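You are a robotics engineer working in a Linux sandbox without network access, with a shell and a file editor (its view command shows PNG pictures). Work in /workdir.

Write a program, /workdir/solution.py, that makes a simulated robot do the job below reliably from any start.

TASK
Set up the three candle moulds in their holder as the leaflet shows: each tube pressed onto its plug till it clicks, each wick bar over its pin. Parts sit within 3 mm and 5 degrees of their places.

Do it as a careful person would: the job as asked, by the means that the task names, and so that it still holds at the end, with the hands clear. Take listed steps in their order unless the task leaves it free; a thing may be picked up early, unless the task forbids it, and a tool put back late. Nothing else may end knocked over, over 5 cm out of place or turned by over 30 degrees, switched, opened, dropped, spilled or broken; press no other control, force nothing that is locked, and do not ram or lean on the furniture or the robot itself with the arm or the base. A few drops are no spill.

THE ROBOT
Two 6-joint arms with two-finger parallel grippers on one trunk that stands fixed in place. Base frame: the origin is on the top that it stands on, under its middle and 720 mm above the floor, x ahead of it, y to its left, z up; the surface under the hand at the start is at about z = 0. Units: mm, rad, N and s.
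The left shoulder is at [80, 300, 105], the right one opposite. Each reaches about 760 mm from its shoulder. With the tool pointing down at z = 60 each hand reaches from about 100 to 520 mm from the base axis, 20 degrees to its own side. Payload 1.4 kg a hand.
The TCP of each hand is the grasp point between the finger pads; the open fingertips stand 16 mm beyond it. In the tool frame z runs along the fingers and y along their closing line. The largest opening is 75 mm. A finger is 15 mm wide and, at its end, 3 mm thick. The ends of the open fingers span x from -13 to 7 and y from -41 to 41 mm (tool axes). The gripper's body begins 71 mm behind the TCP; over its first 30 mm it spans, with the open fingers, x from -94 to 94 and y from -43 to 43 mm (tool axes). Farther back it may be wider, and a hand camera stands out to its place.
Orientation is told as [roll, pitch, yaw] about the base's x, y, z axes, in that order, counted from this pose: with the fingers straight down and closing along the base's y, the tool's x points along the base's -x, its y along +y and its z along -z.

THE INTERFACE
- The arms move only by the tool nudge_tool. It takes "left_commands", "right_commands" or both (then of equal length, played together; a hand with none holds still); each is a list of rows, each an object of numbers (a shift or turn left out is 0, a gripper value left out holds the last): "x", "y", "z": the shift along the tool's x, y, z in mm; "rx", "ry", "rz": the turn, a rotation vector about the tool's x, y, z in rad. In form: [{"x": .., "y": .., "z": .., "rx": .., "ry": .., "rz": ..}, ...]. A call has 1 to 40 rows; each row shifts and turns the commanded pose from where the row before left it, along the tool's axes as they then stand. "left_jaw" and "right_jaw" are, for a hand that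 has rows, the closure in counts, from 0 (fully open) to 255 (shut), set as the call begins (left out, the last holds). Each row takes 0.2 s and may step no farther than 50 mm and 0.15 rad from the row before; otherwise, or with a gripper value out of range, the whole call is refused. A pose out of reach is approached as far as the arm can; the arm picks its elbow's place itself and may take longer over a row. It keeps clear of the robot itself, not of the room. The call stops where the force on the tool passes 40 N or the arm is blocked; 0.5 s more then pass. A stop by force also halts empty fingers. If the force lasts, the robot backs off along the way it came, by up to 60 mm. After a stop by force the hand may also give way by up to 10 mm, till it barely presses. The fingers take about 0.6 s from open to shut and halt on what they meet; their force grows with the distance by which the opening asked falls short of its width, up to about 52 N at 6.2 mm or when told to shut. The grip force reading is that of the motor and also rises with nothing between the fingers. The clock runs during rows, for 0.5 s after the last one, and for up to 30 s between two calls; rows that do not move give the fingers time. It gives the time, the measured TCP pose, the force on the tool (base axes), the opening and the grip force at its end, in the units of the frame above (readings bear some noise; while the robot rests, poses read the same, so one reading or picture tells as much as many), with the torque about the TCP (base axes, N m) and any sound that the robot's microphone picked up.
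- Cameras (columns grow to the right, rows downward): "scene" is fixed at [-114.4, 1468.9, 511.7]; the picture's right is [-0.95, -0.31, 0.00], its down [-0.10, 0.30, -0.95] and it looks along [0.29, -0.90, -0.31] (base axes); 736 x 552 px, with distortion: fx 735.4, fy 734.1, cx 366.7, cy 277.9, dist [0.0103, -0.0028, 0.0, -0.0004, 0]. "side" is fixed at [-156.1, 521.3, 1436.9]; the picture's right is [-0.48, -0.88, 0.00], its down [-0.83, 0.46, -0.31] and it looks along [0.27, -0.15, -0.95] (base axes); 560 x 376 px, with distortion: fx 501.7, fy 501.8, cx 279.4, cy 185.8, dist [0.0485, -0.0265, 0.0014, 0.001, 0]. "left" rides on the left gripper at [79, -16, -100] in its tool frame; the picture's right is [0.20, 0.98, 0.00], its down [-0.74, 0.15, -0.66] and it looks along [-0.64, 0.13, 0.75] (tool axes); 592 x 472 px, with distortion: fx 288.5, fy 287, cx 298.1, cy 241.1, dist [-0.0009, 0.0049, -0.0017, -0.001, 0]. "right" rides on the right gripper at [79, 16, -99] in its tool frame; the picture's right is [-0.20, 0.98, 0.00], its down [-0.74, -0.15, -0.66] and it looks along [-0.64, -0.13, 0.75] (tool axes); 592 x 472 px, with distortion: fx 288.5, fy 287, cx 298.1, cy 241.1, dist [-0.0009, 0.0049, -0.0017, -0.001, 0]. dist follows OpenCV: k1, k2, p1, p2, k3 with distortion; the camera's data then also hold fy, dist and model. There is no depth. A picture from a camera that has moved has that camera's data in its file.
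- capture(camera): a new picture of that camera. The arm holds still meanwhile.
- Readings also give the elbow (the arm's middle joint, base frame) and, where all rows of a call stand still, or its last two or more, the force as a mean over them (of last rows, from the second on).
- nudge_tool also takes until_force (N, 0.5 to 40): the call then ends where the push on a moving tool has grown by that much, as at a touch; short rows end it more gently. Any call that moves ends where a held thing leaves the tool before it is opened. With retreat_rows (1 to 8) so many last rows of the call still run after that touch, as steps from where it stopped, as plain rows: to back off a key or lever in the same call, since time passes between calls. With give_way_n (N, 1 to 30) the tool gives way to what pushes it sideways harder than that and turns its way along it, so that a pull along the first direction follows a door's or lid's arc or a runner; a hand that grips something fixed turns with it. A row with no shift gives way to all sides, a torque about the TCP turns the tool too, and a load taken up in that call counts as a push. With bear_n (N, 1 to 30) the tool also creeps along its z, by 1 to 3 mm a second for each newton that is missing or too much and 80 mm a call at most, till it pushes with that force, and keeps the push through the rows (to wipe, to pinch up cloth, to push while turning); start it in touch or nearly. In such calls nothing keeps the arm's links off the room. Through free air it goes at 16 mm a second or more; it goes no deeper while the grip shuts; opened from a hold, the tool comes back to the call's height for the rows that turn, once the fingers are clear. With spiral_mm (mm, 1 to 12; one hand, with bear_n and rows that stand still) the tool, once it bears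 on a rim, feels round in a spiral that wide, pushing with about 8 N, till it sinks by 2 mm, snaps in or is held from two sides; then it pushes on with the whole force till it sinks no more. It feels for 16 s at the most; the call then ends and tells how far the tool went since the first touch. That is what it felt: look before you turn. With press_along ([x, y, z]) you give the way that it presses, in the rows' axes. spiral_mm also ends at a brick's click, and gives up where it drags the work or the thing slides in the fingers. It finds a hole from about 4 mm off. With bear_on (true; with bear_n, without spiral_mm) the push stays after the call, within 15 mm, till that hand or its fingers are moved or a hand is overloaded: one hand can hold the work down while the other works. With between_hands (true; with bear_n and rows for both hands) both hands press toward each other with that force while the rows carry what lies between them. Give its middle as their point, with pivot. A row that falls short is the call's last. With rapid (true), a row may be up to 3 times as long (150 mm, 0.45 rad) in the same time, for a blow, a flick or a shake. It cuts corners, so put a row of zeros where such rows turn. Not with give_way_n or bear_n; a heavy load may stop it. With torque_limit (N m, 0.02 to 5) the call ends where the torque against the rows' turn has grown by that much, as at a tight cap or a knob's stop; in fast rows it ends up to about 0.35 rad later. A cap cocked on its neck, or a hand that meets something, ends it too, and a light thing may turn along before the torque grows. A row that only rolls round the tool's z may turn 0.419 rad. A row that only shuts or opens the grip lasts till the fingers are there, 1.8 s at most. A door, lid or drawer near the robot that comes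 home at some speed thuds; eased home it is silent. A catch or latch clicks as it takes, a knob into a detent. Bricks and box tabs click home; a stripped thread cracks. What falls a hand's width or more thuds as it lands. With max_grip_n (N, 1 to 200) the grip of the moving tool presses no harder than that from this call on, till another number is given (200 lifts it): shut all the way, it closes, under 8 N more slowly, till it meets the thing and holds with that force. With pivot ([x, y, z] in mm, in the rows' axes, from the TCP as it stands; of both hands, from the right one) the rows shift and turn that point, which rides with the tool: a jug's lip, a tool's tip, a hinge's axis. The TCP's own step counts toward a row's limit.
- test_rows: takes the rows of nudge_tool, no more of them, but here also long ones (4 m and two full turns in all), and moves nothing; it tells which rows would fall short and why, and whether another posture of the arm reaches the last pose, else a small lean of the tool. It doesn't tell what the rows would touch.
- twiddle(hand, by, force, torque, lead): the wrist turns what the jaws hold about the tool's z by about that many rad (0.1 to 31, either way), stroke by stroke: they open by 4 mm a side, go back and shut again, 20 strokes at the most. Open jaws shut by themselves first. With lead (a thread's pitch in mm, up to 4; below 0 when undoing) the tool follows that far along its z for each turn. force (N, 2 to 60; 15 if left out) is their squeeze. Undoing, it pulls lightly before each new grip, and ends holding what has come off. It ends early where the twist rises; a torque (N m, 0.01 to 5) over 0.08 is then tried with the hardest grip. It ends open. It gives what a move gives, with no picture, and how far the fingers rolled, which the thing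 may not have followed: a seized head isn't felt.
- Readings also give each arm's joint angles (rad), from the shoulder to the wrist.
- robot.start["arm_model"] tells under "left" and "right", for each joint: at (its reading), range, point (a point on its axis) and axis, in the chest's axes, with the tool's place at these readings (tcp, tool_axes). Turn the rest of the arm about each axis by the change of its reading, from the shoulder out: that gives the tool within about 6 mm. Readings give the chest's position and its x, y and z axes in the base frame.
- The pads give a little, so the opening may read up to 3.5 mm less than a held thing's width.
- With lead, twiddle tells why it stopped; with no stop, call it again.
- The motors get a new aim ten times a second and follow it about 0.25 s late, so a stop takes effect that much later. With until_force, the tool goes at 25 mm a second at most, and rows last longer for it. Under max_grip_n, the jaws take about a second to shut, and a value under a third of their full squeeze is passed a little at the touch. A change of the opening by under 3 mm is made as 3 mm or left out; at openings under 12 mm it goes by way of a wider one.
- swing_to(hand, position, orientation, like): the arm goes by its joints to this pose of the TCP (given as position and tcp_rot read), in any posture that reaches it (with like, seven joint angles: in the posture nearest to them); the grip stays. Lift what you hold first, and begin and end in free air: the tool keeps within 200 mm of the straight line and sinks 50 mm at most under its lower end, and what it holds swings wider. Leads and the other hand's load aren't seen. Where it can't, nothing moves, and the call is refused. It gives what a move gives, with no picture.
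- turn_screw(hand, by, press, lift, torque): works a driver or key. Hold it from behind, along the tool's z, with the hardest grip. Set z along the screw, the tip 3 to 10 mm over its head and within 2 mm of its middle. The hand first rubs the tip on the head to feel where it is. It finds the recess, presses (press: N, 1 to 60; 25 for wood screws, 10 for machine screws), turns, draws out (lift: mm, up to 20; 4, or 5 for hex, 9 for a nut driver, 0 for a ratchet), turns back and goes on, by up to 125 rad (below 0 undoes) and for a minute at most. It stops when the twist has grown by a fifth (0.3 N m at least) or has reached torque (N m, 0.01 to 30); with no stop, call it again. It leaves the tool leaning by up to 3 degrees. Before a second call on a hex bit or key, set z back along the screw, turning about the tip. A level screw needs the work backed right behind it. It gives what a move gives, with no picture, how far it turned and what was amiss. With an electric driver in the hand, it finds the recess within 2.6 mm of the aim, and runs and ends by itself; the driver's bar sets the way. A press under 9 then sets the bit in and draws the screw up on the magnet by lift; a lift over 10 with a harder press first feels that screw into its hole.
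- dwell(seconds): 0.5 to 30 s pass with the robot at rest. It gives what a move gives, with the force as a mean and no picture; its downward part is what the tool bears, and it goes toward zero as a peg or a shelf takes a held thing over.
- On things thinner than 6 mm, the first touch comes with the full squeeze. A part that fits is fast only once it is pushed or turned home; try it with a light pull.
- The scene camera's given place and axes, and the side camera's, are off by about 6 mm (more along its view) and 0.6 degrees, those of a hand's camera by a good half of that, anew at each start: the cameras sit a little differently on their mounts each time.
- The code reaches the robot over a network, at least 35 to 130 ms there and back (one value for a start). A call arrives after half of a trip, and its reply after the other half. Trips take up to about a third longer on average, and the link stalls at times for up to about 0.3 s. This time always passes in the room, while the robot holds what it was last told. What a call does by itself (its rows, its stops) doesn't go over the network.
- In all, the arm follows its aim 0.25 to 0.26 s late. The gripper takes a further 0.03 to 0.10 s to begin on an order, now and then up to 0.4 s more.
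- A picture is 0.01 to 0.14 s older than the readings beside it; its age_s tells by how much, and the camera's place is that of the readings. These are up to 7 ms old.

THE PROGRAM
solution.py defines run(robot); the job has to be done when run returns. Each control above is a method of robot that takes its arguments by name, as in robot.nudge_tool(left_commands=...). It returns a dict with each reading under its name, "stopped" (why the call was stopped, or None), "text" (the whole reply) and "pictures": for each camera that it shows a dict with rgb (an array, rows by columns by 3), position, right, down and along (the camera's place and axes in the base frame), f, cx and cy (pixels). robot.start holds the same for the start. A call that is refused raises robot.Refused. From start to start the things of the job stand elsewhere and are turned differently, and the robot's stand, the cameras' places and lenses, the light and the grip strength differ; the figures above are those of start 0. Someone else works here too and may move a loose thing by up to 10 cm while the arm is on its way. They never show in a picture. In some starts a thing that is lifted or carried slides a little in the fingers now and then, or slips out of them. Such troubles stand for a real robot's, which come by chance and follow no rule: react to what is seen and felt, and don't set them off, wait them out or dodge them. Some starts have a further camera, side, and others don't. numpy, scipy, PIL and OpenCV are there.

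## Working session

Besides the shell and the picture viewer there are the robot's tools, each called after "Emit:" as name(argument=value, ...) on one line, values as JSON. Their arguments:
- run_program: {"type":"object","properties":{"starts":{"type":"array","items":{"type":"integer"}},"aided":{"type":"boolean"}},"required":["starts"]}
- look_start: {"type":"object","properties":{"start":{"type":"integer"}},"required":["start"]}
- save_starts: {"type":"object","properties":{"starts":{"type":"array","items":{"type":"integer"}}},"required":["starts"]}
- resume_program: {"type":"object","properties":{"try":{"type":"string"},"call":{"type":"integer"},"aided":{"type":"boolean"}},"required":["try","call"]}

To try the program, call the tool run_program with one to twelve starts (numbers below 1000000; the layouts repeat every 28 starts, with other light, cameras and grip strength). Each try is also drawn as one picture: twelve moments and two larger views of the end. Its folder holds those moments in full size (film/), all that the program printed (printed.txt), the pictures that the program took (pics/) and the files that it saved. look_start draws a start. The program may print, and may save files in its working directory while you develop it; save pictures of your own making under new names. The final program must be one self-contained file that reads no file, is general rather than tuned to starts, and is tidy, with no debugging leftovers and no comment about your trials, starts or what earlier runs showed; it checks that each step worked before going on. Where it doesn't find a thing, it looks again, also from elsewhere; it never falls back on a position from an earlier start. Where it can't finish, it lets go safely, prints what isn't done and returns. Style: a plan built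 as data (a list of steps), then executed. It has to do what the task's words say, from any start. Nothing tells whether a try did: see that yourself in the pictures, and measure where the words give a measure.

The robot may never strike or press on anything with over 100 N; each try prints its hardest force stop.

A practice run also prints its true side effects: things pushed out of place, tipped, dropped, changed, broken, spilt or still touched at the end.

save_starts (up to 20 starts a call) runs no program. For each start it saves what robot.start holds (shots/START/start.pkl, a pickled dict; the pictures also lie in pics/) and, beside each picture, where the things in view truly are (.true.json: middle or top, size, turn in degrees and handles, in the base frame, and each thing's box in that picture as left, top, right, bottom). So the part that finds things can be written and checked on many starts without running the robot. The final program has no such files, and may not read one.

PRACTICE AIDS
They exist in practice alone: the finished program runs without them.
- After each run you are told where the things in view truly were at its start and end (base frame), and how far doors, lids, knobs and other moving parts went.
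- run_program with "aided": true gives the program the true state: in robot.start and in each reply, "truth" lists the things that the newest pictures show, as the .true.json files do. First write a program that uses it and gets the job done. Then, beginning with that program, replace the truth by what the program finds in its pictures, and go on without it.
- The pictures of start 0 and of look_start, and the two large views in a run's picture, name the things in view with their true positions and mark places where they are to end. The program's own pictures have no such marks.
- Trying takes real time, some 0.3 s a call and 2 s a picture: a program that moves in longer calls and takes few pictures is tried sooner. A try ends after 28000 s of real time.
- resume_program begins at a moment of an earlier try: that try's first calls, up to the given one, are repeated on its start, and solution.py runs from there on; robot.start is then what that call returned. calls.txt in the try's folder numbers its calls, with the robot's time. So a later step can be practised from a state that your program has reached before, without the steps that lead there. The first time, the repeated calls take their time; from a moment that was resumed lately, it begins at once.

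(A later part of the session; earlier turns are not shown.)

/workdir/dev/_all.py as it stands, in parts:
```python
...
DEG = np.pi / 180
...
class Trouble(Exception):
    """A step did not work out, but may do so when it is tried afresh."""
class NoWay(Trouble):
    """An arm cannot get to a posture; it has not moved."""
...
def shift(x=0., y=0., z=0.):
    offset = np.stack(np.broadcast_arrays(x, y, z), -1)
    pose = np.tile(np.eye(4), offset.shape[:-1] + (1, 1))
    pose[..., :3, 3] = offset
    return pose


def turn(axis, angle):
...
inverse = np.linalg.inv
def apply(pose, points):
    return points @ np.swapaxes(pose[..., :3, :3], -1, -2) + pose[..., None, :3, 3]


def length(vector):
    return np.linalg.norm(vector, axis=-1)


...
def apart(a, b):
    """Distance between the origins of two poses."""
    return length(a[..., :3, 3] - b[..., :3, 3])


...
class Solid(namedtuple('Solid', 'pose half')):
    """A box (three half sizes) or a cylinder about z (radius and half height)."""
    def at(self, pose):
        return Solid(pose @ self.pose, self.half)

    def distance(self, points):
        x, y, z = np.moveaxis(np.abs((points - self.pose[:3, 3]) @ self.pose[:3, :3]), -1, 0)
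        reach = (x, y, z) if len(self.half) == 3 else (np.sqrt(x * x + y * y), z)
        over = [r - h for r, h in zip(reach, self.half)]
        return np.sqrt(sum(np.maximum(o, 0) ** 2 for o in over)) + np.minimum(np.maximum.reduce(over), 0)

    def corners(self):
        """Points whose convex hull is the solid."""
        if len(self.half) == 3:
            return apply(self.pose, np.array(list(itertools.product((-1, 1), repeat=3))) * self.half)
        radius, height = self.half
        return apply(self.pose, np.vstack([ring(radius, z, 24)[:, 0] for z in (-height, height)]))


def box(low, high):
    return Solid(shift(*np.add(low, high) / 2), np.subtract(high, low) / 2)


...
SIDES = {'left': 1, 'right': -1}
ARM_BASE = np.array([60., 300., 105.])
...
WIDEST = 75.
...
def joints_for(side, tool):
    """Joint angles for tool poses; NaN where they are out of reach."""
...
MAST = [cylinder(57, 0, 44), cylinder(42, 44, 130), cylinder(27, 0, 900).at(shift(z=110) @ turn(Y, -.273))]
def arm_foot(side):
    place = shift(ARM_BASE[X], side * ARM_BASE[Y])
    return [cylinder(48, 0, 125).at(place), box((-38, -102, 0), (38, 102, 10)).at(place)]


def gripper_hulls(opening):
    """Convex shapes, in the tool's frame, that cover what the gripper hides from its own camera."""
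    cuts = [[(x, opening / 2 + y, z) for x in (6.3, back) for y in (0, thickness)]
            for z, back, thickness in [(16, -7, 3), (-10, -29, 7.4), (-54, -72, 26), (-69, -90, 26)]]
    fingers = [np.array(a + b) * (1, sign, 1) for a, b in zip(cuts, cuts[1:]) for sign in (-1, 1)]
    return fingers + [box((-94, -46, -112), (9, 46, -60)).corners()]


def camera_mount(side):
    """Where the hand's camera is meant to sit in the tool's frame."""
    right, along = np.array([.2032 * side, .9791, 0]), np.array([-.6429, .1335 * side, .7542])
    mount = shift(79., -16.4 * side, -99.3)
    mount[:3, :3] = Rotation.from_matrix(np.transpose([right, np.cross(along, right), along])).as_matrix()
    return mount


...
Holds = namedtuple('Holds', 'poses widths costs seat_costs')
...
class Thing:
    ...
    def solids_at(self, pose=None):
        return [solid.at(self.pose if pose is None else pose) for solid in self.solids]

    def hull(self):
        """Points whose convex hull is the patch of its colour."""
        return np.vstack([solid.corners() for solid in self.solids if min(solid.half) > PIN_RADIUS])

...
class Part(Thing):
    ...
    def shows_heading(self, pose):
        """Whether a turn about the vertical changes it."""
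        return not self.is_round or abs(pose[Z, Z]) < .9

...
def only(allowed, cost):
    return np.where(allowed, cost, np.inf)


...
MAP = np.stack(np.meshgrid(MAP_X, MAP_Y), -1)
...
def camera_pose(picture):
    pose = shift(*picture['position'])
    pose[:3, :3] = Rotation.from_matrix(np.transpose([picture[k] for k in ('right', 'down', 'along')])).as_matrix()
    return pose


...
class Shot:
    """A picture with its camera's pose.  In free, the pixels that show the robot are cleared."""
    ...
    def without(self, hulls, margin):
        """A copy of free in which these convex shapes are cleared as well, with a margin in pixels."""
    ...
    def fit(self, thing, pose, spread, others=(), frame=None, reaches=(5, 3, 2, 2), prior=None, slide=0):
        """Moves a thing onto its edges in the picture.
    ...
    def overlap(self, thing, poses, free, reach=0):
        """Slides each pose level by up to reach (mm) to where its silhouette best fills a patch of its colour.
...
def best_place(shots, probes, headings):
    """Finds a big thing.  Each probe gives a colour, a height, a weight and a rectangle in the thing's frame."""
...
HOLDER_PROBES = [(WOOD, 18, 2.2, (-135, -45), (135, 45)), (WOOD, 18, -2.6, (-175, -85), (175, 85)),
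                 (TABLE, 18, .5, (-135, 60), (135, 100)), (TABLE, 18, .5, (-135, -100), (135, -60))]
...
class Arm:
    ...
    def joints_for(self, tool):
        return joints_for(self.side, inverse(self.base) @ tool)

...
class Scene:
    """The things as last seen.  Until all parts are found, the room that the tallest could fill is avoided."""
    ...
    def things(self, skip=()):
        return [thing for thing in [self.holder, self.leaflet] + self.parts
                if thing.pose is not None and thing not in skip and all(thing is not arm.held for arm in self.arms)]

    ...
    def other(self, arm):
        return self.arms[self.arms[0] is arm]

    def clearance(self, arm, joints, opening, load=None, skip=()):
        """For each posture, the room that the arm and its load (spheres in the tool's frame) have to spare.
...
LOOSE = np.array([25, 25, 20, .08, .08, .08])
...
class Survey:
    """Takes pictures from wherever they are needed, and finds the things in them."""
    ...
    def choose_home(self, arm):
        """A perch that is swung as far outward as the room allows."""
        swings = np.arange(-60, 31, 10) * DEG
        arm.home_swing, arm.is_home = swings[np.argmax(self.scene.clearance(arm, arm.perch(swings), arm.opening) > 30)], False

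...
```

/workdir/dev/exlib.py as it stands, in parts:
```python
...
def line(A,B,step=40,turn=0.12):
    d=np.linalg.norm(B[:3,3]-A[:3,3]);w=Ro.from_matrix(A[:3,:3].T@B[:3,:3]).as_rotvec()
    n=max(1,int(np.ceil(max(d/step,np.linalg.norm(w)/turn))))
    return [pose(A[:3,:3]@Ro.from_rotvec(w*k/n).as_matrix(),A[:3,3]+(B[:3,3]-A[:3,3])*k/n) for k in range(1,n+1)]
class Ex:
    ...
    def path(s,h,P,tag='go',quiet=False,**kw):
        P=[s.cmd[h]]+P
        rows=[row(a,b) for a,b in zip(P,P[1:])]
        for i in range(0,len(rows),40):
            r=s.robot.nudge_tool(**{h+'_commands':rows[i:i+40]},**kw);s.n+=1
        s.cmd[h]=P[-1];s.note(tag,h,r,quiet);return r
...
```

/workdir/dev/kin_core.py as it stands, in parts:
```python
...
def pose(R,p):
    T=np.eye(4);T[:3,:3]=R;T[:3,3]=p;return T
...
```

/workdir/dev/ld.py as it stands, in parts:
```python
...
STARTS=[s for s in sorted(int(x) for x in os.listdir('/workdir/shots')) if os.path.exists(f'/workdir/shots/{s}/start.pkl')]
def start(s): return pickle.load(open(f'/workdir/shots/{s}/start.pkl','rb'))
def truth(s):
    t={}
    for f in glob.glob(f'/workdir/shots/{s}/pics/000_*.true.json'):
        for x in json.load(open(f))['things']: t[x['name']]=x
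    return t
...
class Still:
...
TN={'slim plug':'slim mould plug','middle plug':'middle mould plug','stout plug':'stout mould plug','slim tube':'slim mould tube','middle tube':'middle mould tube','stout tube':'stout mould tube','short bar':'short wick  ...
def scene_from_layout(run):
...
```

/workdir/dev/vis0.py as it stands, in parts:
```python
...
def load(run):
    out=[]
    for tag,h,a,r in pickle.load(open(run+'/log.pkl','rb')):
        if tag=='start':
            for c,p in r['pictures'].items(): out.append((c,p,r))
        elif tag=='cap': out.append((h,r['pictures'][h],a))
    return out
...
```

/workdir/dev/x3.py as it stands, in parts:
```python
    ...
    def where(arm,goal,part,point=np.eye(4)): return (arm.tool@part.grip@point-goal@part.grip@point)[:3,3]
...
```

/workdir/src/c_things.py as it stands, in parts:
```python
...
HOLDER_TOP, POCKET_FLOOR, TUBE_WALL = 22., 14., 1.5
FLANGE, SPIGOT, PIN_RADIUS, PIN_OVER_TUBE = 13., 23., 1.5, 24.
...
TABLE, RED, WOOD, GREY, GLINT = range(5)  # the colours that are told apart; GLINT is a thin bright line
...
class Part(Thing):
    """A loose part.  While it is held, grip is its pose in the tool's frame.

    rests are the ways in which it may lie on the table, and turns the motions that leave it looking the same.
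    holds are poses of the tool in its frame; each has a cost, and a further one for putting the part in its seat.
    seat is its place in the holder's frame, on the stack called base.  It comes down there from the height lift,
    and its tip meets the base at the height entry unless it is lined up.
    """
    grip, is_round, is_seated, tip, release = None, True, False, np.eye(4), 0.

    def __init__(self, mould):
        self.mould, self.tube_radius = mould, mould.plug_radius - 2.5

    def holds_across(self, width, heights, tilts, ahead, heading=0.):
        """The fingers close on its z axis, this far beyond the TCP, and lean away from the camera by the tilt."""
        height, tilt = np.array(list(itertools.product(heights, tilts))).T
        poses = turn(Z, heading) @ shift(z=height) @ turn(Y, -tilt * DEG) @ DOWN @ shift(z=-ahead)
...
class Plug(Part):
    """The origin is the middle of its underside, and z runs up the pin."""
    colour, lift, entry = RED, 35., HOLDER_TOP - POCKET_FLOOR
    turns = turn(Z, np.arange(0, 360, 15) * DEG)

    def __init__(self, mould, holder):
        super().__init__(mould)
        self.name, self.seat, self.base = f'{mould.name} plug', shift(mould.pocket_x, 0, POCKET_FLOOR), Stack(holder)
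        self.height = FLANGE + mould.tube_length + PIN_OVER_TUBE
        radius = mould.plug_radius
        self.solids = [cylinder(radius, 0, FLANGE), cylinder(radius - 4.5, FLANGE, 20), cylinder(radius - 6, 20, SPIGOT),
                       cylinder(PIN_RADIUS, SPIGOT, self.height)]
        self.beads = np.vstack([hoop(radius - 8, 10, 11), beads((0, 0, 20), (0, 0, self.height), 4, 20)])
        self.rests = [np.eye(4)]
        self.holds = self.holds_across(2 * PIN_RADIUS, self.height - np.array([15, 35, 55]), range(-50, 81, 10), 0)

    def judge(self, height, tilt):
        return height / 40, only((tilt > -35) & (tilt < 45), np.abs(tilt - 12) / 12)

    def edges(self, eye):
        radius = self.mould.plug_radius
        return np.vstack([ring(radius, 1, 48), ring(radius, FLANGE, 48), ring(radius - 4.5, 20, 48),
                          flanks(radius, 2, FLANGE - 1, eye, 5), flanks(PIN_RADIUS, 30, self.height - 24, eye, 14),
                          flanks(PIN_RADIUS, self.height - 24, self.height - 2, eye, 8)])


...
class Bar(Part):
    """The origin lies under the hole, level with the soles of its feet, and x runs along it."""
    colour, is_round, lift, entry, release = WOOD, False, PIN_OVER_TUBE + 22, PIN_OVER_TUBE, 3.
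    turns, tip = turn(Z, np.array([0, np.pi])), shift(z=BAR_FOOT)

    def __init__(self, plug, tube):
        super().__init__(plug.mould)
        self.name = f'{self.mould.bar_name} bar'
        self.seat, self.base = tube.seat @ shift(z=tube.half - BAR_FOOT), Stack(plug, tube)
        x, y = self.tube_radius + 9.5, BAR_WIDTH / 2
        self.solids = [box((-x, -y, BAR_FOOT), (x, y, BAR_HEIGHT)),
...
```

```bash
cd /workdir && rm -f .gitignore && mkdir -p bak && cp -r src bak/src_a && cat > src/i_planner.py <<'E'
# ---------------------------------------------------------------- choosing how to take a part, and where to put it

Stop = namedtuple('Stop', 'pose lift is_seat')  # a place for a part, and how far it comes down onto it
Stance = namedtuple('Stance', 'pose opening')  # the part's pose, turned to suit the hold, and the width of the open jaws
Move = namedtuple('Move', 'arm hold width source target stop')
BACK_OFF, LIFT = 55., 35.


class Planner:
    """Finds a hold that suits both ends of a move.  Where there is none, the part is put down on the way."""

    def __init__(self, scene):
        self.scene = scene

    def seat(self, part):
        return Stop(shift(z=part.release) @ self.scene.holder.pose @ part.seat, part.lift - part.release, True)

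    def stances(self, arm, part, holds, stop):
        """For each hold, the cost of having the part at this stop in it, and the best stance."""
        poses = stop.pose @ part.turns
        tools = poses[:, None] @ holds.poses
        extra = holds.seat_costs if stop.is_seat else 0
        costs = only((tools[..., Z, Z] < 0) & (np.abs(tools[..., Z, Y]) < .72), extra + 6 * np.abs(tools[..., Z, Y]))
        chosen = np.isfinite(costs)
        tools, widths = tools[chosen], np.broadcast_to(holds.widths, costs.shape)[chosen]
        ways = arm.joints_for(np.stack([tools, tools @ shift(z=-BACK_OFF), shift(z=stop.lift / 2) @ tools, shift(z=stop.lift) @ tools]))
        slack = arm.slack(ways).min(0)
        cost = only(slack > 3 * DEG, np.maximum(0, 14 * DEG - slack) / (3 * DEG))
        left, openings, penalty = np.isfinite(cost), np.zeros(len(cost)), np.full(len(cost), np.inf)
        for width, gap in itertools.product(set(widths), (24, 12, 6)):
            opening, tried = min(WIDEST, width + gap), left & (widths == width)
            if tried.any():
                room = self.scene.clearance(arm, ways[:, tried].reshape(-1, 6), opening, skip=[part]).reshape(4, -1).min(0)
                offer = np.full(len(cost), np.inf)
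                offer[tried] = only(room > 1, 24 / (np.clip(room, 0, 20) + 1) + 24 / (opening - width))
                openings, penalty = np.where(offer < penalty, opening, openings), np.minimum(offer, penalty)
                left[tried] = room < 6
        costs[chosen] += cost + penalty
        jaws = np.zeros(costs.shape)
        jaws[chosen] = openings
        best = costs.argmin(0), np.arange(len(holds.poses))
        return costs[best], [Stance(poses[k], opening) for k, opening in zip(best[0], jaws[best])]

    def spots(self, part, count=7):
        """Free places on the table in easy reach, well apart from each other."""
        scene = self.scene
        cells = np.dstack([MAP, 0 * MAP[..., 0]])[::5, ::5].reshape(-1, 3)
        cells = cells[(scene.table.distance(cells) < 1) & (cells[:, X] > 60)]
        solids = scene.solids([part]) + MAST + arm_foot(1) + arm_foot(-1)
        gaps = np.min([solid.distance(cells + (0, 0, z)) for solid in solids for z in (10, 100)], 0)
        gaps = np.minimum(gaps, np.min([wall.distance(cells) for wall in scene.walls], 0) - 70)
        reach = np.array([length(cells[:, :2] - ARM_BASE[:2] * (1, side)) for side in SIDES.values()])
        worth = np.minimum(gaps, 130) - .35 * np.abs(reach - 360).min(0) - .1 * np.abs(reach - 360).max(0)
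        worth, spots = np.where(gaps > 30 + np.ptp(part.hull()[:, X]), worth, -np.inf), []
        while len(spots) < count and worth.max() > -np.inf:
            spots.append(cells[np.argmax(worth)])
            worth[length(cells - spots[-1]) < 90] = -np.inf
        return spots

    def table_stops(self, part):
        """For each way of resting, stops on the table."""
        spots = self.spots(part)
        return [[Stop(shift(*spot) @ turn(Z, heading * DEG) @ rest, LIFT, False) for spot in spots
                 for heading in range(0, 180, 30 if part.shows_heading(rest) else 180)] for rest in part.rests]

    def next_move(self, part):
        """The first move on the cheapest way that takes a part to its seat."""
        arms, holds, stops, tables, best = self.scene.arms, part.holds, [], [], None
        for stage in [[Stop(part.pose, LIFT, False), self.seat(part)]] + self.table_stops(part):
            stops += stage
            tables += [[self.stances(arm, part, holds, stop) for arm in arms] for stop in stage]
            costs = np.array([[cost for cost, _ in table] for table in tables])
            moves = costs[:, None] + costs + holds.costs + 6
            cheapest = moves.min((2, 3))
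            total, previous = dijkstra(np.where(np.isfinite(cheapest), cheapest, 0), indices=1, return_predecessors=True)
            if total[0] < np.inf:
                to = previous[0]
                k, hold = np.unravel_index(np.argmin(moves[0, to]), costs.shape[1:])
                best = Move(arms[k], holds.poses[hold], holds.widths[hold], tables[0][k][1][hold], tables[to][k][1][hold], stops[to])
                self.debug = round(total[0]), round(moves[0, to].min())  #DBG
            if total[0] < (28 if len(stops) == 2 else 70):
                break
        if best is None:
            raise Trouble(f'there is no way to take the {part.name} to its place')
        return best

    def refuge(self, arm):
        """A move that puts the held part down on the table, just as it is held."""
        part = arm.held
        holds = Holds(inverse(part.grip)[None], np.array([arm.opening + 1]), 0, 0)
        offers = [(*self.stances(arm, part, holds, stop), stop) for stage in self.table_stops(part) for stop in stage]
        cost, stances, stop = min(offers, key=lambda offer: offer[0][0] + apart(offer[2].pose, arm.tool) / 100, default=([np.inf], 0, 0))
        if cost[0] == np.inf:
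            raise NoWay(f'there is no place to put the {part.name} down')
        return Move(arm, holds.poses[0], holds.widths[0], None, stances[0], stop)


E
cat > dev/p1.py <<'E'
from ld import *
def tilt(m): 
    z=m.hold[:3,2];return np.arctan2(np.hypot(*z[:2]),-z[2])/DEG*np.sign(-m.hold[2,0])
for run in sys.argv[1:]:
    scene=scene_from_layout(run);pl=Planner(scene)
    if any(p.pose is None for p in scene.parts): continue
    print(run)
    for p in scene.plugs[::-1]+scene.tubes[::-1]+scene.bars[::-1]:
        t=time.time();out=[]
        for _ in range(4):
            try: m=pl.next_move(p)
            except Trouble: out.append('FAIL');p.pose=pl.seat(p).pose;break
            out.append(f"{m.arm.name[0]} w{m.width:.0f} h{m.hold[2,3]:.0f} t{tilt(m):.0f} c{pl.debug[0]:.0f}"+('' if m.stop.is_seat else f" ->{m.stop.pose[:3,3].round()}"))
            p.pose=m.stop.pose
            if m.stop.is_seat: break
        print('  ',p.name,' | '.join(out),round(time.time()-t))
E
python3 dev/p1.py 010_start{0,6,7,9,10,11}
```

```text
010_start0
   stout plug l w3 h52 t20 c12 0
   middle plug l w3 h82 t10 c13 0
   slim plug l w3 h112 t20 c14 0
   stout tube r w55 h1 t-42 c24 ->[ 260. -120.   35.] | l w55 h24 t22 c12 1
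   middle tube l w45 h4 t-50 c27 ->[380. 460.  50.] | l w45 h27 t30 c14 1
   slim tube r w35 h8 t-50 c30 ->[440. -80.  65.] | l w35 h31 t38 c17 1
   long bar l w14 h24 t20 c17 0
   middle bar l w64 h22 t-5 c35 ->[180. -40.   0.] | l w64 h21 t20 c17 2
   short bar l w54 h21 t25 c15 0
010_start6
   stout plug r w3 h52 t10 c12 0
   middle plug r w3 h82 t20 c13 0
   slim plug r w3 h112 t40 c15 0
   stout tube r w55 h23 t-42 c24 ->[160.  80.  35.] | r w55 h24 t22 c12 1
   middle tube l w45 h15 t-50 c30 ->[380.  20.  50.] | r w45 h27 t30 c14 1
   slim tube r w35 h8 t-50 c29 ->[160.  80.  65.] | r w35 h31 t38 c16 1
   long bar FAIL 1
   middle bar r w64 h21 t25 c17 0
   short bar r w54 h20 t35 c16 0
010_start7
   stout plug l w3 h52 t20 c12 0
   middle plug l w3 h82 t10 c13 0
   slim plug l w3 h112 t20 c14 0
   stout tube r w55 h1 t-42 c28 ->[ 260. -120.   35.] | l w55 h13 t14 c12 1
   middle tube r w45 h4 t54 c25 ->[140. -80.  50.] | l w45 h27 t30 c14 1
   slim tube l w35 h16 t-90 c57 ->[280.   0.  18.] | l w35 h8 t54 c28 ->[280.   0.  65.] | l w35 h31 t38 c16 8
   long bar l w14 h25 t10 c26 0
   middle bar l w64 h21 t20 c17 0
   short bar FAIL 2
010_start9
   stout plug l w3 h52 t10 c12 0
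   middle plug l w3 h122 t80 c27 ->[400. 420.   0.] | l w3 h82 t10 c13 1
   slim plug l w3 h112 t20 c14 0
   stout tube r w55 h11 t54 c24 ->[180. -80.  35.] | l w55 h24 t22 c12 1
   middle tube r w45 h4 t-50 c25 ->[ 320. -140.   50.] | l w45 h27 t30 c14 1
   slim tube r w35 h8 t-50 c29 ->[ 320. -140.   65.] | l w35 h31 t38 c16 1
   long bar l w14 h25 t10 c30 ->[180. -80.   0.] | r w14 h24 t20 c17 1
   middle bar l w64 h22 t0 c43 ->[400. 380.   0.] | l w64 h21 t20 c17 3
   short bar FAIL 3
010_start10
   stout plug l w3 h52 t10 c12 0
   middle plug l w3 h82 t10 c13 0
   slim plug l w3 h112 t20 c15 0
   stout tube l w55 h1 t-42 c24 ->[380. 460.  35.] | l w55 h13 t14 c12 1
   middle tube l w45 h4 t-50 c25 ->[380. 460.  50.] | l w45 h27 t30 c14 1
   slim tube l w35 h8 t54 c30 ->[440. -60.  65.] | l w35 h31 t38 c17 1
   long bar l w14 h24 t20 c17 0
   middle bar l w64 h21 t20 c17 0
   short bar l w54 h21 t25 c15 0
010_start11
   stout plug l w3 h52 t50 c23 ->[360. 480.   0.] | l w3 h52 t10 c12 1
   middle plug l w3 h82 t40 c15 0
   slim plug l w3 h112 t30 c15 0
   stout tube r w55 h11 t54 c27 ->[180. -20.  35.] | l w55 h24 t22 c12 1
   middle tube l w45 h37 t54 c26 ->[180. -20.  50.] | l w45 h27 t30 c14 1
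   slim tube r w35 h8 t54 c28 ->[200. -40.  65.] | l w35 h31 t38 c16 1
   long bar l w14 h25 t10 c30 ->[140.  80.   0.] | r w14 h24 t20 c17 1
   middle bar l w64 h21 t30 c19 0
   short bar r w14 h25 t5 c29 ->[140.  80.   0.] | l w54 h21 t30 c15 3
```

```bash
cd /workdir && cat > dev/t.py <<'E'
from ld import *
for run,k in (('010_start6',2),('010_start7',0),('010_start9',0)):
    scene=scene_from_layout(run);pl=Planner(scene)
    for p in scene.plugs+scene.tubes+scene.bars[k+1:]: p.pose=pl.seat(p).pose
    p=scene.bars[k]
    print(run,p.name,p.pose[:2,3],np.arctan2(p.pose[1,0],p.pose[0,0])/DEG,'holder',scene.holder.pose[:2,3],np.arctan2(scene.holder.pose[1,0],scene.holder.pose[0,0])/DEG)
    for arm in scene.arms:
        for stop in (Stop(p.pose,LIFT,False),pl.seat(p)):
            print(' ',arm.name,stop.is_seat,pl.stances(arm,p,p.holds,stop)[0].round())
    print([ (t.name,round(min(s.distance(p.pose[:3,3]) for s in t.solids_at()))) for t in scene.things([p])],[round(s.distance(p.pose[:3,3])) for s in MAST+arm_foot(1)+arm_foot(-1)+scene.walls])
E
python3 dev/t.py; python3 - <<'E'
import sys;sys.path.insert(0,'/workdir/dev')
from ld import *
for s in STARTS:
    t=truth(s);print(s,' '.join(f"{k.split()[0][0]}{k.split()[-1][0]}({v['centre'][0]:.0f},{v['centre'][1]:.0f})" for k,v in sorted(t.items(),key=lambda x:x[0].split()[-1]) if k.split()[-1] in('bar','tube','plug')))
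E
```

```text
010_start6 long bar [271.18 -18.41] 106.60698099704771 holder [ 280.75 -254.38] 90.05238542985165
  left False [inf inf inf inf inf  8.  4.  4.  4.  4.  4.  4.  4.  4.  4.  4. inf inf]
  left True [inf inf inf inf inf inf inf inf inf inf inf inf inf inf inf inf inf inf]
  right False [inf inf inf  7.  5.  4.  3.  4. inf inf inf inf inf inf inf inf inf inf]
  right True [inf inf inf inf inf inf inf inf inf inf inf inf inf inf inf inf inf inf]
[('holder', 106), ('leaflet', 221), ('slim plug', 132), ('middle plug', 212), ('stout plug', 296), ('slim tube', 136), ('middle tube', 215), ('stout tube', 300), ('short bar', 456), ('middle bar', 390)] [215, 234, 272, 334, 277, 304, 249, 482, 422]
010_start7 short bar [68.16 93.97] 55.44274682711086 holder [267.27 153.5 ] 44.75314104862009
  left False [inf inf inf inf inf inf inf inf inf inf inf inf inf inf inf inf inf inf inf inf inf inf inf inf inf inf inf inf inf inf inf inf inf inf inf inf]
  left True [inf inf inf inf inf inf inf inf inf inf inf inf inf inf inf inf inf inf inf inf inf inf inf inf inf inf inf inf  5.  3.  2.  2.  2.  2.  2.  2.]
  right False [inf inf inf inf inf inf inf inf inf inf inf inf inf inf inf inf inf inf inf inf inf inf inf inf inf inf inf inf inf inf inf inf inf inf inf inf]
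  right True [inf inf inf inf inf inf inf inf inf inf inf inf inf inf inf inf  8.  6. inf inf inf inf inf inf inf inf inf inf inf inf inf inf inf inf inf inf]
[('holder', 68), ('leaflet', 321), ('slim plug', 266), ('middle plug', 183), ('stout plug', 106), ('slim tube', 269), ('middle tube', 187), ('stout tube', 111), ('middle bar', 215), ('long bar', 142)] [59, 86, 144, 158, 104, 346, 292, 581, 327]
010_start9 short bar [555.42 113.15] 163.83292353282656 holder [371.62 117.81] 45.18616073911388
  left False [inf inf inf inf inf inf inf inf inf inf inf inf inf inf inf inf inf inf inf inf inf inf inf inf inf inf inf inf inf inf inf inf inf inf inf inf]
  left True [inf inf inf inf inf inf inf inf inf inf inf inf inf inf inf inf inf inf inf inf inf inf inf inf inf inf inf inf  6.  3.  2.  2.  2.  2.  3. inf]
  right False [inf inf inf inf inf inf inf inf inf inf inf inf inf inf inf inf inf inf inf inf inf inf inf inf inf inf inf inf inf inf inf inf inf inf inf inf]
  right True [inf inf inf inf inf inf inf inf inf inf inf inf inf inf inf inf inf  7. inf inf inf inf inf inf inf inf inf inf inf inf inf inf inf inf inf inf]
[('holder', 89), ('leaflet', 92), ('slim plug', 121), ('middle plug', 159), ('stout plug', 225), ('slim tube', 125), ('middle tube', 164), ('stout tube', 228), ('middle bar', 200), ('long bar', 238)] [510, 527, 553, 481, 465, 597, 553, 349, 560]
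0 sb(174,145) mb(200,301) lb(438,82) sp(138,511) mp(278,545) sp(304,676) st(203,59) mt(420,286) st(402,-235)
1 sb(18,-122) mb(255,300) lb(565,199) sp(408,297) mp(591,427) sp(422,-31) st(341,-164) mt(173,-80) st(232,149)
2 sb(358,-44) mb(553,525) lb(357,301) sp(261,201) mp(493,277) sp(666,435) st(102,128) mt(-80,-126) st(105,-53)
3 sb(489,64) mb(368,115) lb(214,-141) sp(472,138) mp(691,-77) sp(481,-141) st(118,-138) mt(344,-156) st(263,180)
4 sb(85,123) mb(142,199) lb(267,235) sp(522,232) mp(692,373) sp(605,326) st(399,119) mt(292,-6) st(188,-89)
5 sb(107,-109) mb(445,473) lb(393,23) sp(595,169) mp(701,258) sp(336,253) st(185,27) mt(222,-118) st(322,-62)
6 sb(351,-494) mb(178,-427) lb(271,-21) sp(234,207) mp(183,123) sp(412,-123) st(415,-297) mt(189,-269) st(222,-654)
7 sb(68,92) mb(389,88) lb(421,160) sp(503,221) mp(251,362) sp(537,295) st(125,203) mt(75,-98) st(226,5)
9 sb(555,111) mb(391,54) lb(265,166) sp(510,301) mp(770,410) sp(368,299) st(155,110) mt(465,59) st(143,-165)
10 sb(291,2) mb(465,241) lb(152,415) sp(239,341) mp(285,574) sp(292,459) st(460,39) mt(196,159) st(199,-190)
11 sb(102,-109) mb(292,164) lb(445,386) sp(558,224) mp(581,484) sp(678,335) st(268,-164) mt(86,113) st(384,-35)
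12 sb(516,128) mb(447,317) lb(442,27) sp(694,491) mp(485,480) sp(572,238) st(382,-229) mt(276,-27) st(128,85)
13 sb(133,-118) mb(566,345) lb(620,279) sp(394,313) mp(529,458) sp(393,435) st(276,-152) mt(403,29) st(328,256)
14 sb(119,-142) mb(314,-29) lb(387,-269) sp(139,-77) mp(240,82) sp(417,-181) st(229,-583) mt(357,-604) st(155,-447)
15 sb(380,-108) mb(268,343) lb(392,-20) sp(258,153) mp(707,483) sp(570,276) st(136,16) mt(64,-113) st(267,-180)
16 sb(376,55) mb(646,315) lb(338,475) sp(452,561) mp(542,305) sp(600,419) st(141,161) mt(173,-78) st(316,275)
17 sb(204,-136) mb(127,-175) lb(432,-353) sp(391,-230) mp(160,-6) sp(294,101) st(314,-662) mt(312,-430) st(193,-438)
18 sb(293,189) mb(527,92) lb(526,222) sp(589,21) mp(780,195) sp(746,-38) st(207,-205) mt(391,-96) st(227,-56)
19 sb(389,-118) mb(480,147) lb(227,258) sp(577,505) mp(508,365) sp(336,317) st(328,53) mt(348,-24) st(0,-130)
20 sb(255,196) mb(303,366) lb(412,23) sp(577,179) mp(636,390) sp(589,315) st(333,-65) mt(187,-7) st(337,-208)
21 sb(343,-45) mb(231,195) lb(457,126) sp(267,374) mp(465,285) sp(622,377) st(247,-179) mt(299,-115) st(110,-37)
22 sb(419,278) mb(137,133) lb(160,-5) sp(623,441) mp(557,127) sp(544,286) st(334,-77) mt(318,-204) st(276,309)
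23 sb(398,-42) mb(542,220) lb(534,419) sp(436,400) mp(360,351) sp(656,358) st(159,188) mt(145,-16) st(278,284)
24 sb(356,239) mb(408,307) lb(493,94) sp(634,216) mp(543,331) sp(334,497) st(416,8) mt(232,169) st(142,113)
25 sb(437,-33) mb(177,137) lb(597,286) sp(526,72) mp(649,362) sp(437,311) st(301,238) mt(301,-50) st(217,41)
26 sb(487,-8) mb(458,-119) lb(149,-163) sp(461,103) mp(686,6) sp(255,-160) st(94,120) mt(-110,84) st(136,45)
27 sb(385,-315) mb(379,-71) lb(106,-447) sp(259,9) mp(169,-142) sp(198,150) st(413,-425) mt(307,-581) st(242,-435)
28 sb(174,145) mb(200,301) lb(438,82) sp(138,511) mp(278,545) sp(304,676) st(203,59) mt(420,286) st(402,-235)
29 sb(18,-122) mb(255,300) lb(565,199) sp(408,297) mp(591,427) sp(422,-31) st(341,-164) mt(173,-80) st(232,149)
36 sb(364,-180) mb(166,40) lb(31,-152) sp(757,-38) mp(487,145) sp(633,120) st(114,-79) mt(-72,-116) st(227,-142)
```

```bash
cd /workdir && cat > dev/t.py <<'E'
from ld import *
for run in ('0','6','7','9','10','11'):
    d=pickle.load(open(f'runs/010_start{run}/layout.pkl','rb'));T=Solid(*d['table']);h=d['holder'];c=(inverse(h)@T.pose)[:2,3]
    x=truth(int(run))['leaflet']
    print(run,'holder',h[:2,3],round(np.arctan2(h[1,0],h[0,0])/DEG),'table',c-T.half[:2],c+T.half[:2],'leaf',(inverse(h)@d['leaflet'])[:2,3],d['leaflet'][:2,3]-x['centre'][:2],np.arctan2(d['leaflet'][1,0],d['leaflet'][0,0])/DEG-x['yaw'])
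out={}
for s in STARTS:
    if s in (28,29): continue
    st=start(s);shots=[Shot(p,camera_pose(p)) for p in st['pictures'].values()]
    scene=Scene(Still([(0,0,st)]))
    for sh,n in zip(shots,st['pictures']):
        solids=MAST+[so for a in scene.arms for so in arm_foot(a.side)+a.solids(a.joints)[:2 if a.name==n else None]]
        sh.free=sh.without([so.corners() for so in solids],3)
        if n in SIDES: sh.free=sh.without([apply(sh.pose@inverse(camera_mount(SIDES[n])),h) for h in gripper_hulls(75)],3)
    sc,pose=best_place(shots,HOLDER_PROBES,np.arange(0,180,5)*DEG)
    res=[]
    for flip in (np.eye(4),shift(-10)@turn(Z,np.pi)):
        tot=0
        for sh in shots:
            o,p=sh.overlap(scene.holder,[pose],sh.free,30)
            tot+=sh.fit(scene.holder,p@flip,LOOSE,reaches=(8,5,3,2)).count
        res.append((int(tot),pose@flip))
    p=max(res,key=lambda r:r[0])[1];out[s]=p
    x=truth(s)['leaflet']
    print(s,round(float(sc),2),p[:2,3],round(np.arctan2(p[1,0],p[0,0])/DEG),[r[0] for r in res],'leaf',apply(inverse(p),np.array([x['centre']]))[0,:2],'base',inverse(p)[:2,3])
pickle.dump(out,open('dev/holders.pkl','wb'))
E
python3 dev/t.py
```

```text
0 holder [331.94 194.08] 90 table [-620.78 -444.73] [614.07 395.47] leaf [ 274.98 -283.03] [1. 2.] -1.4210854715202004e-14
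6 holder [ 280.75 -254.38] 90 table [-621.44 -443.06] [610.7  400.87] leaf [ 142.1  -307.38] [-5.  2.] 0.9999999999999858
7 holder [267.27 153.5 ] 45 table [-619.98 -452.94] [609.76 395.31] leaf [ 139.33 -297.97] [-11.  -1.] 1.0
9 holder [371.62 117.81] 45 table [-619.86 -452.99] [610.53 396.42] leaf [  91.28 -321.46] [-7.  4.] 3.0Traceback (most recent call last):
  File "/workdir/dev/t.py", line 4, in <module>
    x=truth(int(run))['leaflet']
      ~~~~~~~~~~~~~~~^^^^^^^^^^^
KeyError: 'leaflet'
```

```bash
cd /workdir && sed -i "s/for run in ('0','6','7','9','10','11'):/for run in ():/; s/x=truth(s)\['leaflet'\]/x=truth(s).get('leaflet',{'centre':[0,0,0]})/" dev/t.py && python3 dev/t.py
```

```text
0 1.6 [332. 192.] 90 [497, 379] leaf [ 274. -283.] base [-192.  332.]
1 1.69 [380. 116.] 45 [607, 434] leaf [ 202.23 -309.71] base [-350.72  186.68]
2 1.75 [300. 124.] 45 [569, 376] leaf [-299.81  124.45] base [-299.81  124.45]
3 1.47 [401.96 -24.87] -5 [465, 686] leaf [ 209.86 -310.02] base [-402.6   -10.26]
4 1.62 [376. 180.] 45 [651, 415] leaf [ 182.43 -280.01] base [-393.15  138.59]
5 1.67 [404. 152.] 50 [364, 260] leaf [  49.7  -308.15] base [-376.12  211.78]
6 1.59 [ 276. -264.] 85 [452, 357] leaf [ 177.06 -302.72] base [238.94 297.96]
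7 1.76 [268. 156.] 50 [491, 358] leaf [ 116.95 -318.29] base [-291.77  105.03]
9 1.54 [364. 116.] 45 [566, 414] leaf [ 101.12 -333.05] base [-339.41  175.36]
10 1.75 [336. 200.] 90 [679, 478] leaf [-200.  336.] base [-200.  336.]
11 1.75 [360. 116.] 45 [554, 381] leaf [ 208.6  -335.88] base [-336.58  172.53]
12 1.71 [368. 112.] 50 [467, 276] leaf [  65.34 -275.44] base [-322.34  209.91]
13 1.46 [364. 108.] 45 [288, 228] leaf [  96.17 -284.26] base [-333.75  181.02]
14 1.72 [ 280. -248.] 90 [453, 338] leaf [ 220. -311.] base [248. 280.]
15 1.71 [356. 112.] 45 [582, 385] leaf [ 231.93 -319.61] base [-330.93  172.53]
16 1.62 [372. 188.] 45 [508, 397] leaf [  90.51 -287.09] base [-395.98  130.11]
17 1.72 [ 280. -240.] 90 [489, 387] leaf [ 200. -275.] base [240. 280.]
18 1.6 [348.  20.] 0 [649, 448] leaf [ 284. -270.] base [-348.  -20.]
19 1.05 [536. 404.] 60 [139, 139] leaf [-255.14 -280.09] base [-617.87  262.19]
20 1.44 [372. 104.] 45 [341, 260] leaf [ 163.34 -258.09] base [-336.58  189.5 ]
21 1.76 [296. 116.] 50 [308, 240] leaf [ 100.44 -320.39] base [-279.13  152.19]
22 1.91 [356. 104.] 45 [625, 459] leaf [ 113.84 -306.18] base [-325.27  178.19]
23 1.69 [360. 188.] 45 [492, 344] leaf [ 138.59 -318.2 ] base [-387.49  121.62]
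24 1.39 [400. 152.] 45 [584, 395] leaf [ 111.72 -322.44] base [-390.32  175.36]
25 1.67 [392. 144.] 45 [359, 267] leaf [-379.01  175.36] base [-379.01  175.36]
26 1.73 [288. -32.] 0 [626, 410] leaf [ 301. -277.] base [-288.   32.]
27 1.27 [ 276. -264.] 90 [324, 231] leaf [ 294. -300.] base [264. 276.]
36 1.75 [288. -36.] 0 [601, 375] leaf [ 340. -240.] base [-288.   36.]
```

```bash
cd /workdir && cat >> dev/ld.py <<'E'
def true_pose(part,x):
    c=x['centre'];yaw=x['yaw']*DEG
    if isinstance(part,Tube): return shift(c[0],c[1])@turn(Z,yaw)@part.rests[int(x['tilt']>45)]
    return shift(c[0],c[1])@turn(Z,yaw)
def scene_from_truth(s):
    h=pickle.load(open('/workdir/dev/holders.pkl','rb'))[s];t=truth(s)
    if s==19: h=shift(372,186)@turn(Z,45*DEG)
    if s in (5,7,12,21): h=shift(*h[:2,3])@turn(Z,47*DEG)
    if s==3: h=shift(*h[:2,3])@turn(Z,-2*DEG)
    if s==6: h=shift(281,-254)@turn(Z,90*DEG)
    scene=Scene(Still([(0,0,start(s))]));scene.holder.pose=h
    scene.leaflet.pose=shift(*t['leaflet']['centre'][:2])@turn(Z,t['leaflet']['yaw']*DEG) if 'leaflet' in t else h@shift(200,-310)@turn(Z,np.pi)
    scene.table=box((-620,-447,-50),(611,397,0)).at(h);scene.walls=[box((-2e3,y,-1e3),(2e3,y+500,2e3)).at(h) for y in (-447-530,397+30)]
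    for p in scene.parts: p.pose=true_pose(p,t[TN[p.name]])
    sv=Survey(scene)
    for a in scene.arms: sv.choose_home(a)
    return scene
LAYOUTS=[s for s in STARTS if s not in (28,29)]
E
cat > dev/t.py <<'E'
from ld import *
a=scene_from_layout('010_start0');b=scene_from_truth(0)
for p,q in zip(a.parts,b.parts): print(p.name,p.pose[:3,2],q.pose[:3,2],p.pose[:2,0],q.pose[:2,0])
E
python3 dev/t.py
```

```text
slim plug [0. 0. 1.] [0. 0. 1.] [1. 0.] [-1.   -0.05]
middle plug [0. 0. 1.] [0. 0. 1.] [1. 0.] [ 0.64 -0.77]
stout plug [0. 0. 1.] [0. 0. 1.] [1. 0.] [-0.94  0.34]
slim tube [-0.84  0.54  0.  ] [-0.85  0.53  0.  ] [-0.  0.] [-0.  0.]
middle tube [-0.36  0.93  0.  ] [ 0.36 -0.93  0.  ] [-0.  0.] [ 0. -0.]
stout tube [-0.98  0.19  0.  ] [ 0.98 -0.19  0.  ] [-0.  0.] [ 0. -0.]
short bar [0. 0. 1.] [0. 0. 1.] [-0.98  0.19] [ 0.98 -0.17]
middle bar [0. 0. 1.] [0. 0. 1.] [0.95 0.33] [-0.95 -0.33]
long bar [0. 0. 1.] [0. 0. 1.] [0.8 0.6] [0.8 0.6]
```

```bash
cd /workdir && python3 - <<'E'
p='src/c_things.py';s=open(p).read()
s=s.replace("grip, is_round, is_seated, tip, release = None, True, False, np.eye(4), 0.","grip, is_round, is_seated, tip, release, back_off = None, True, False, np.eye(4), 0., 55.")
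s=s.replace("colour, lift, entry = RED, 35., HOLDER_TOP - POCKET_FLOOR","colour, lift, entry, back_off = RED, 35., HOLDER_TOP - POCKET_FLOOR, 45.")
s=s.replace("colour, is_round, lift, entry, release = WOOD, False, PIN_OVER_TUBE + 22, PIN_OVER_TUBE, 3.","colour, is_round, lift, entry, release, back_off = WOOD, False, PIN_OVER_TUBE + 14, PIN_OVER_TUBE, 3., 32.")
open(p,'w').write(s)
p='src/i_planner.py';s=open(p).read()
s=s.replace("shift(z=-BACK_OFF)","shift(z=-part.back_off)").replace("BACK_OFF, LIFT = 55., 35.","LIFT = 35.")
open(p,'w').write(s)
E
cat > dev/p1.py <<'E'
from ld import *
from multiprocessing import Pool
def tilt(m): 
    z=m.hold[:3,2];return np.arctan2(np.hypot(*z[:2]),-z[2])/DEG*np.sign(-m.hold[2,0])
def one(s):
    scene=scene_from_truth(s);pl=Planner(scene);line=[];T=time.time()
    for p in scene.plugs[::-1]+scene.tubes[::-1]+scene.bars[::-1]:
        out=[];cost=None;at=p.pose[:2,3].round()
        for _ in range(4):
            try: m=pl.next_move(p)
            except Trouble:
                src=min(pl.stances(a,p,p.holds,Stop(p.pose,LIFT,False))[0].min() for a in scene.arms)
                out.append('FAIL-'+('seat' if src<np.inf else 'source'));p.pose=pl.seat(p).pose;cost=999;break
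            cost=cost or pl.debug[0]
            out.append(f"{m.arm.name[0]}w{m.width:.0f}t{tilt(m):.0f}")
            p.pose=m.stop.pose
            if m.stop.is_seat: break
        if cost>50 or len(out)>2: line.append(f'{p.name}{at} c{cost} '+'>'.join(out))
    return f'{s} ({time.time()-T:.0f}s) '+' | '.join(line)
if __name__=='__main__':
    with Pool(2) as pool:
        for r in pool.imap(one,[int(a) for a in sys.argv[1:]] or LAYOUTS): print(r,flush=True)
E
OMP_NUM_THREADS=1 OPENBLAS_NUM_THREADS=1 python3 dev/p1.py
```

```text
0 (6s) 
1 (8s) long bar[565. 199.] c999 FAIL-source
2 (12s) slim tube[102. 128.] c42 lw35t-90>lw35t54>lw35t38
3 (11s) slim tube[ 118. -138.] c999 FAIL-seat
4 (10s) slim tube[399. 119.] c999 FAIL-source
5 (4s) 
6 (3s) 
7 (12s) slim tube[125. 203.] c57 lw35t-90>lw35t54>lw35t38 | short bar[68. 92.] c999 FAIL-source
9 (9s) 
10 (3s) 
11 (6s) middle bar[292. 164.] c999 FAIL-source
12 (5s) long bar[442.  27.] c999 FAIL-source
13 (7s) 
14 (3s) 
15 (4s) 
16 (3s) 
17 (3s) 
18 (13s) slim tube[ 207. -205.] c999 FAIL-seat
19 (3s) 
20 (4s) 
21 (4s) 
22 (4s) 
23 (3s) 
24 (8s) stout tube[142. 113.] c35 lw55t86>rw55t-42>lw55t22 | long bar[493.  94.] c999 FAIL-source
25 (3s) 
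26 (4s) 
27 (6s) 
36 (6s) long bar[  31. -152.] c999 FAIL-source
```

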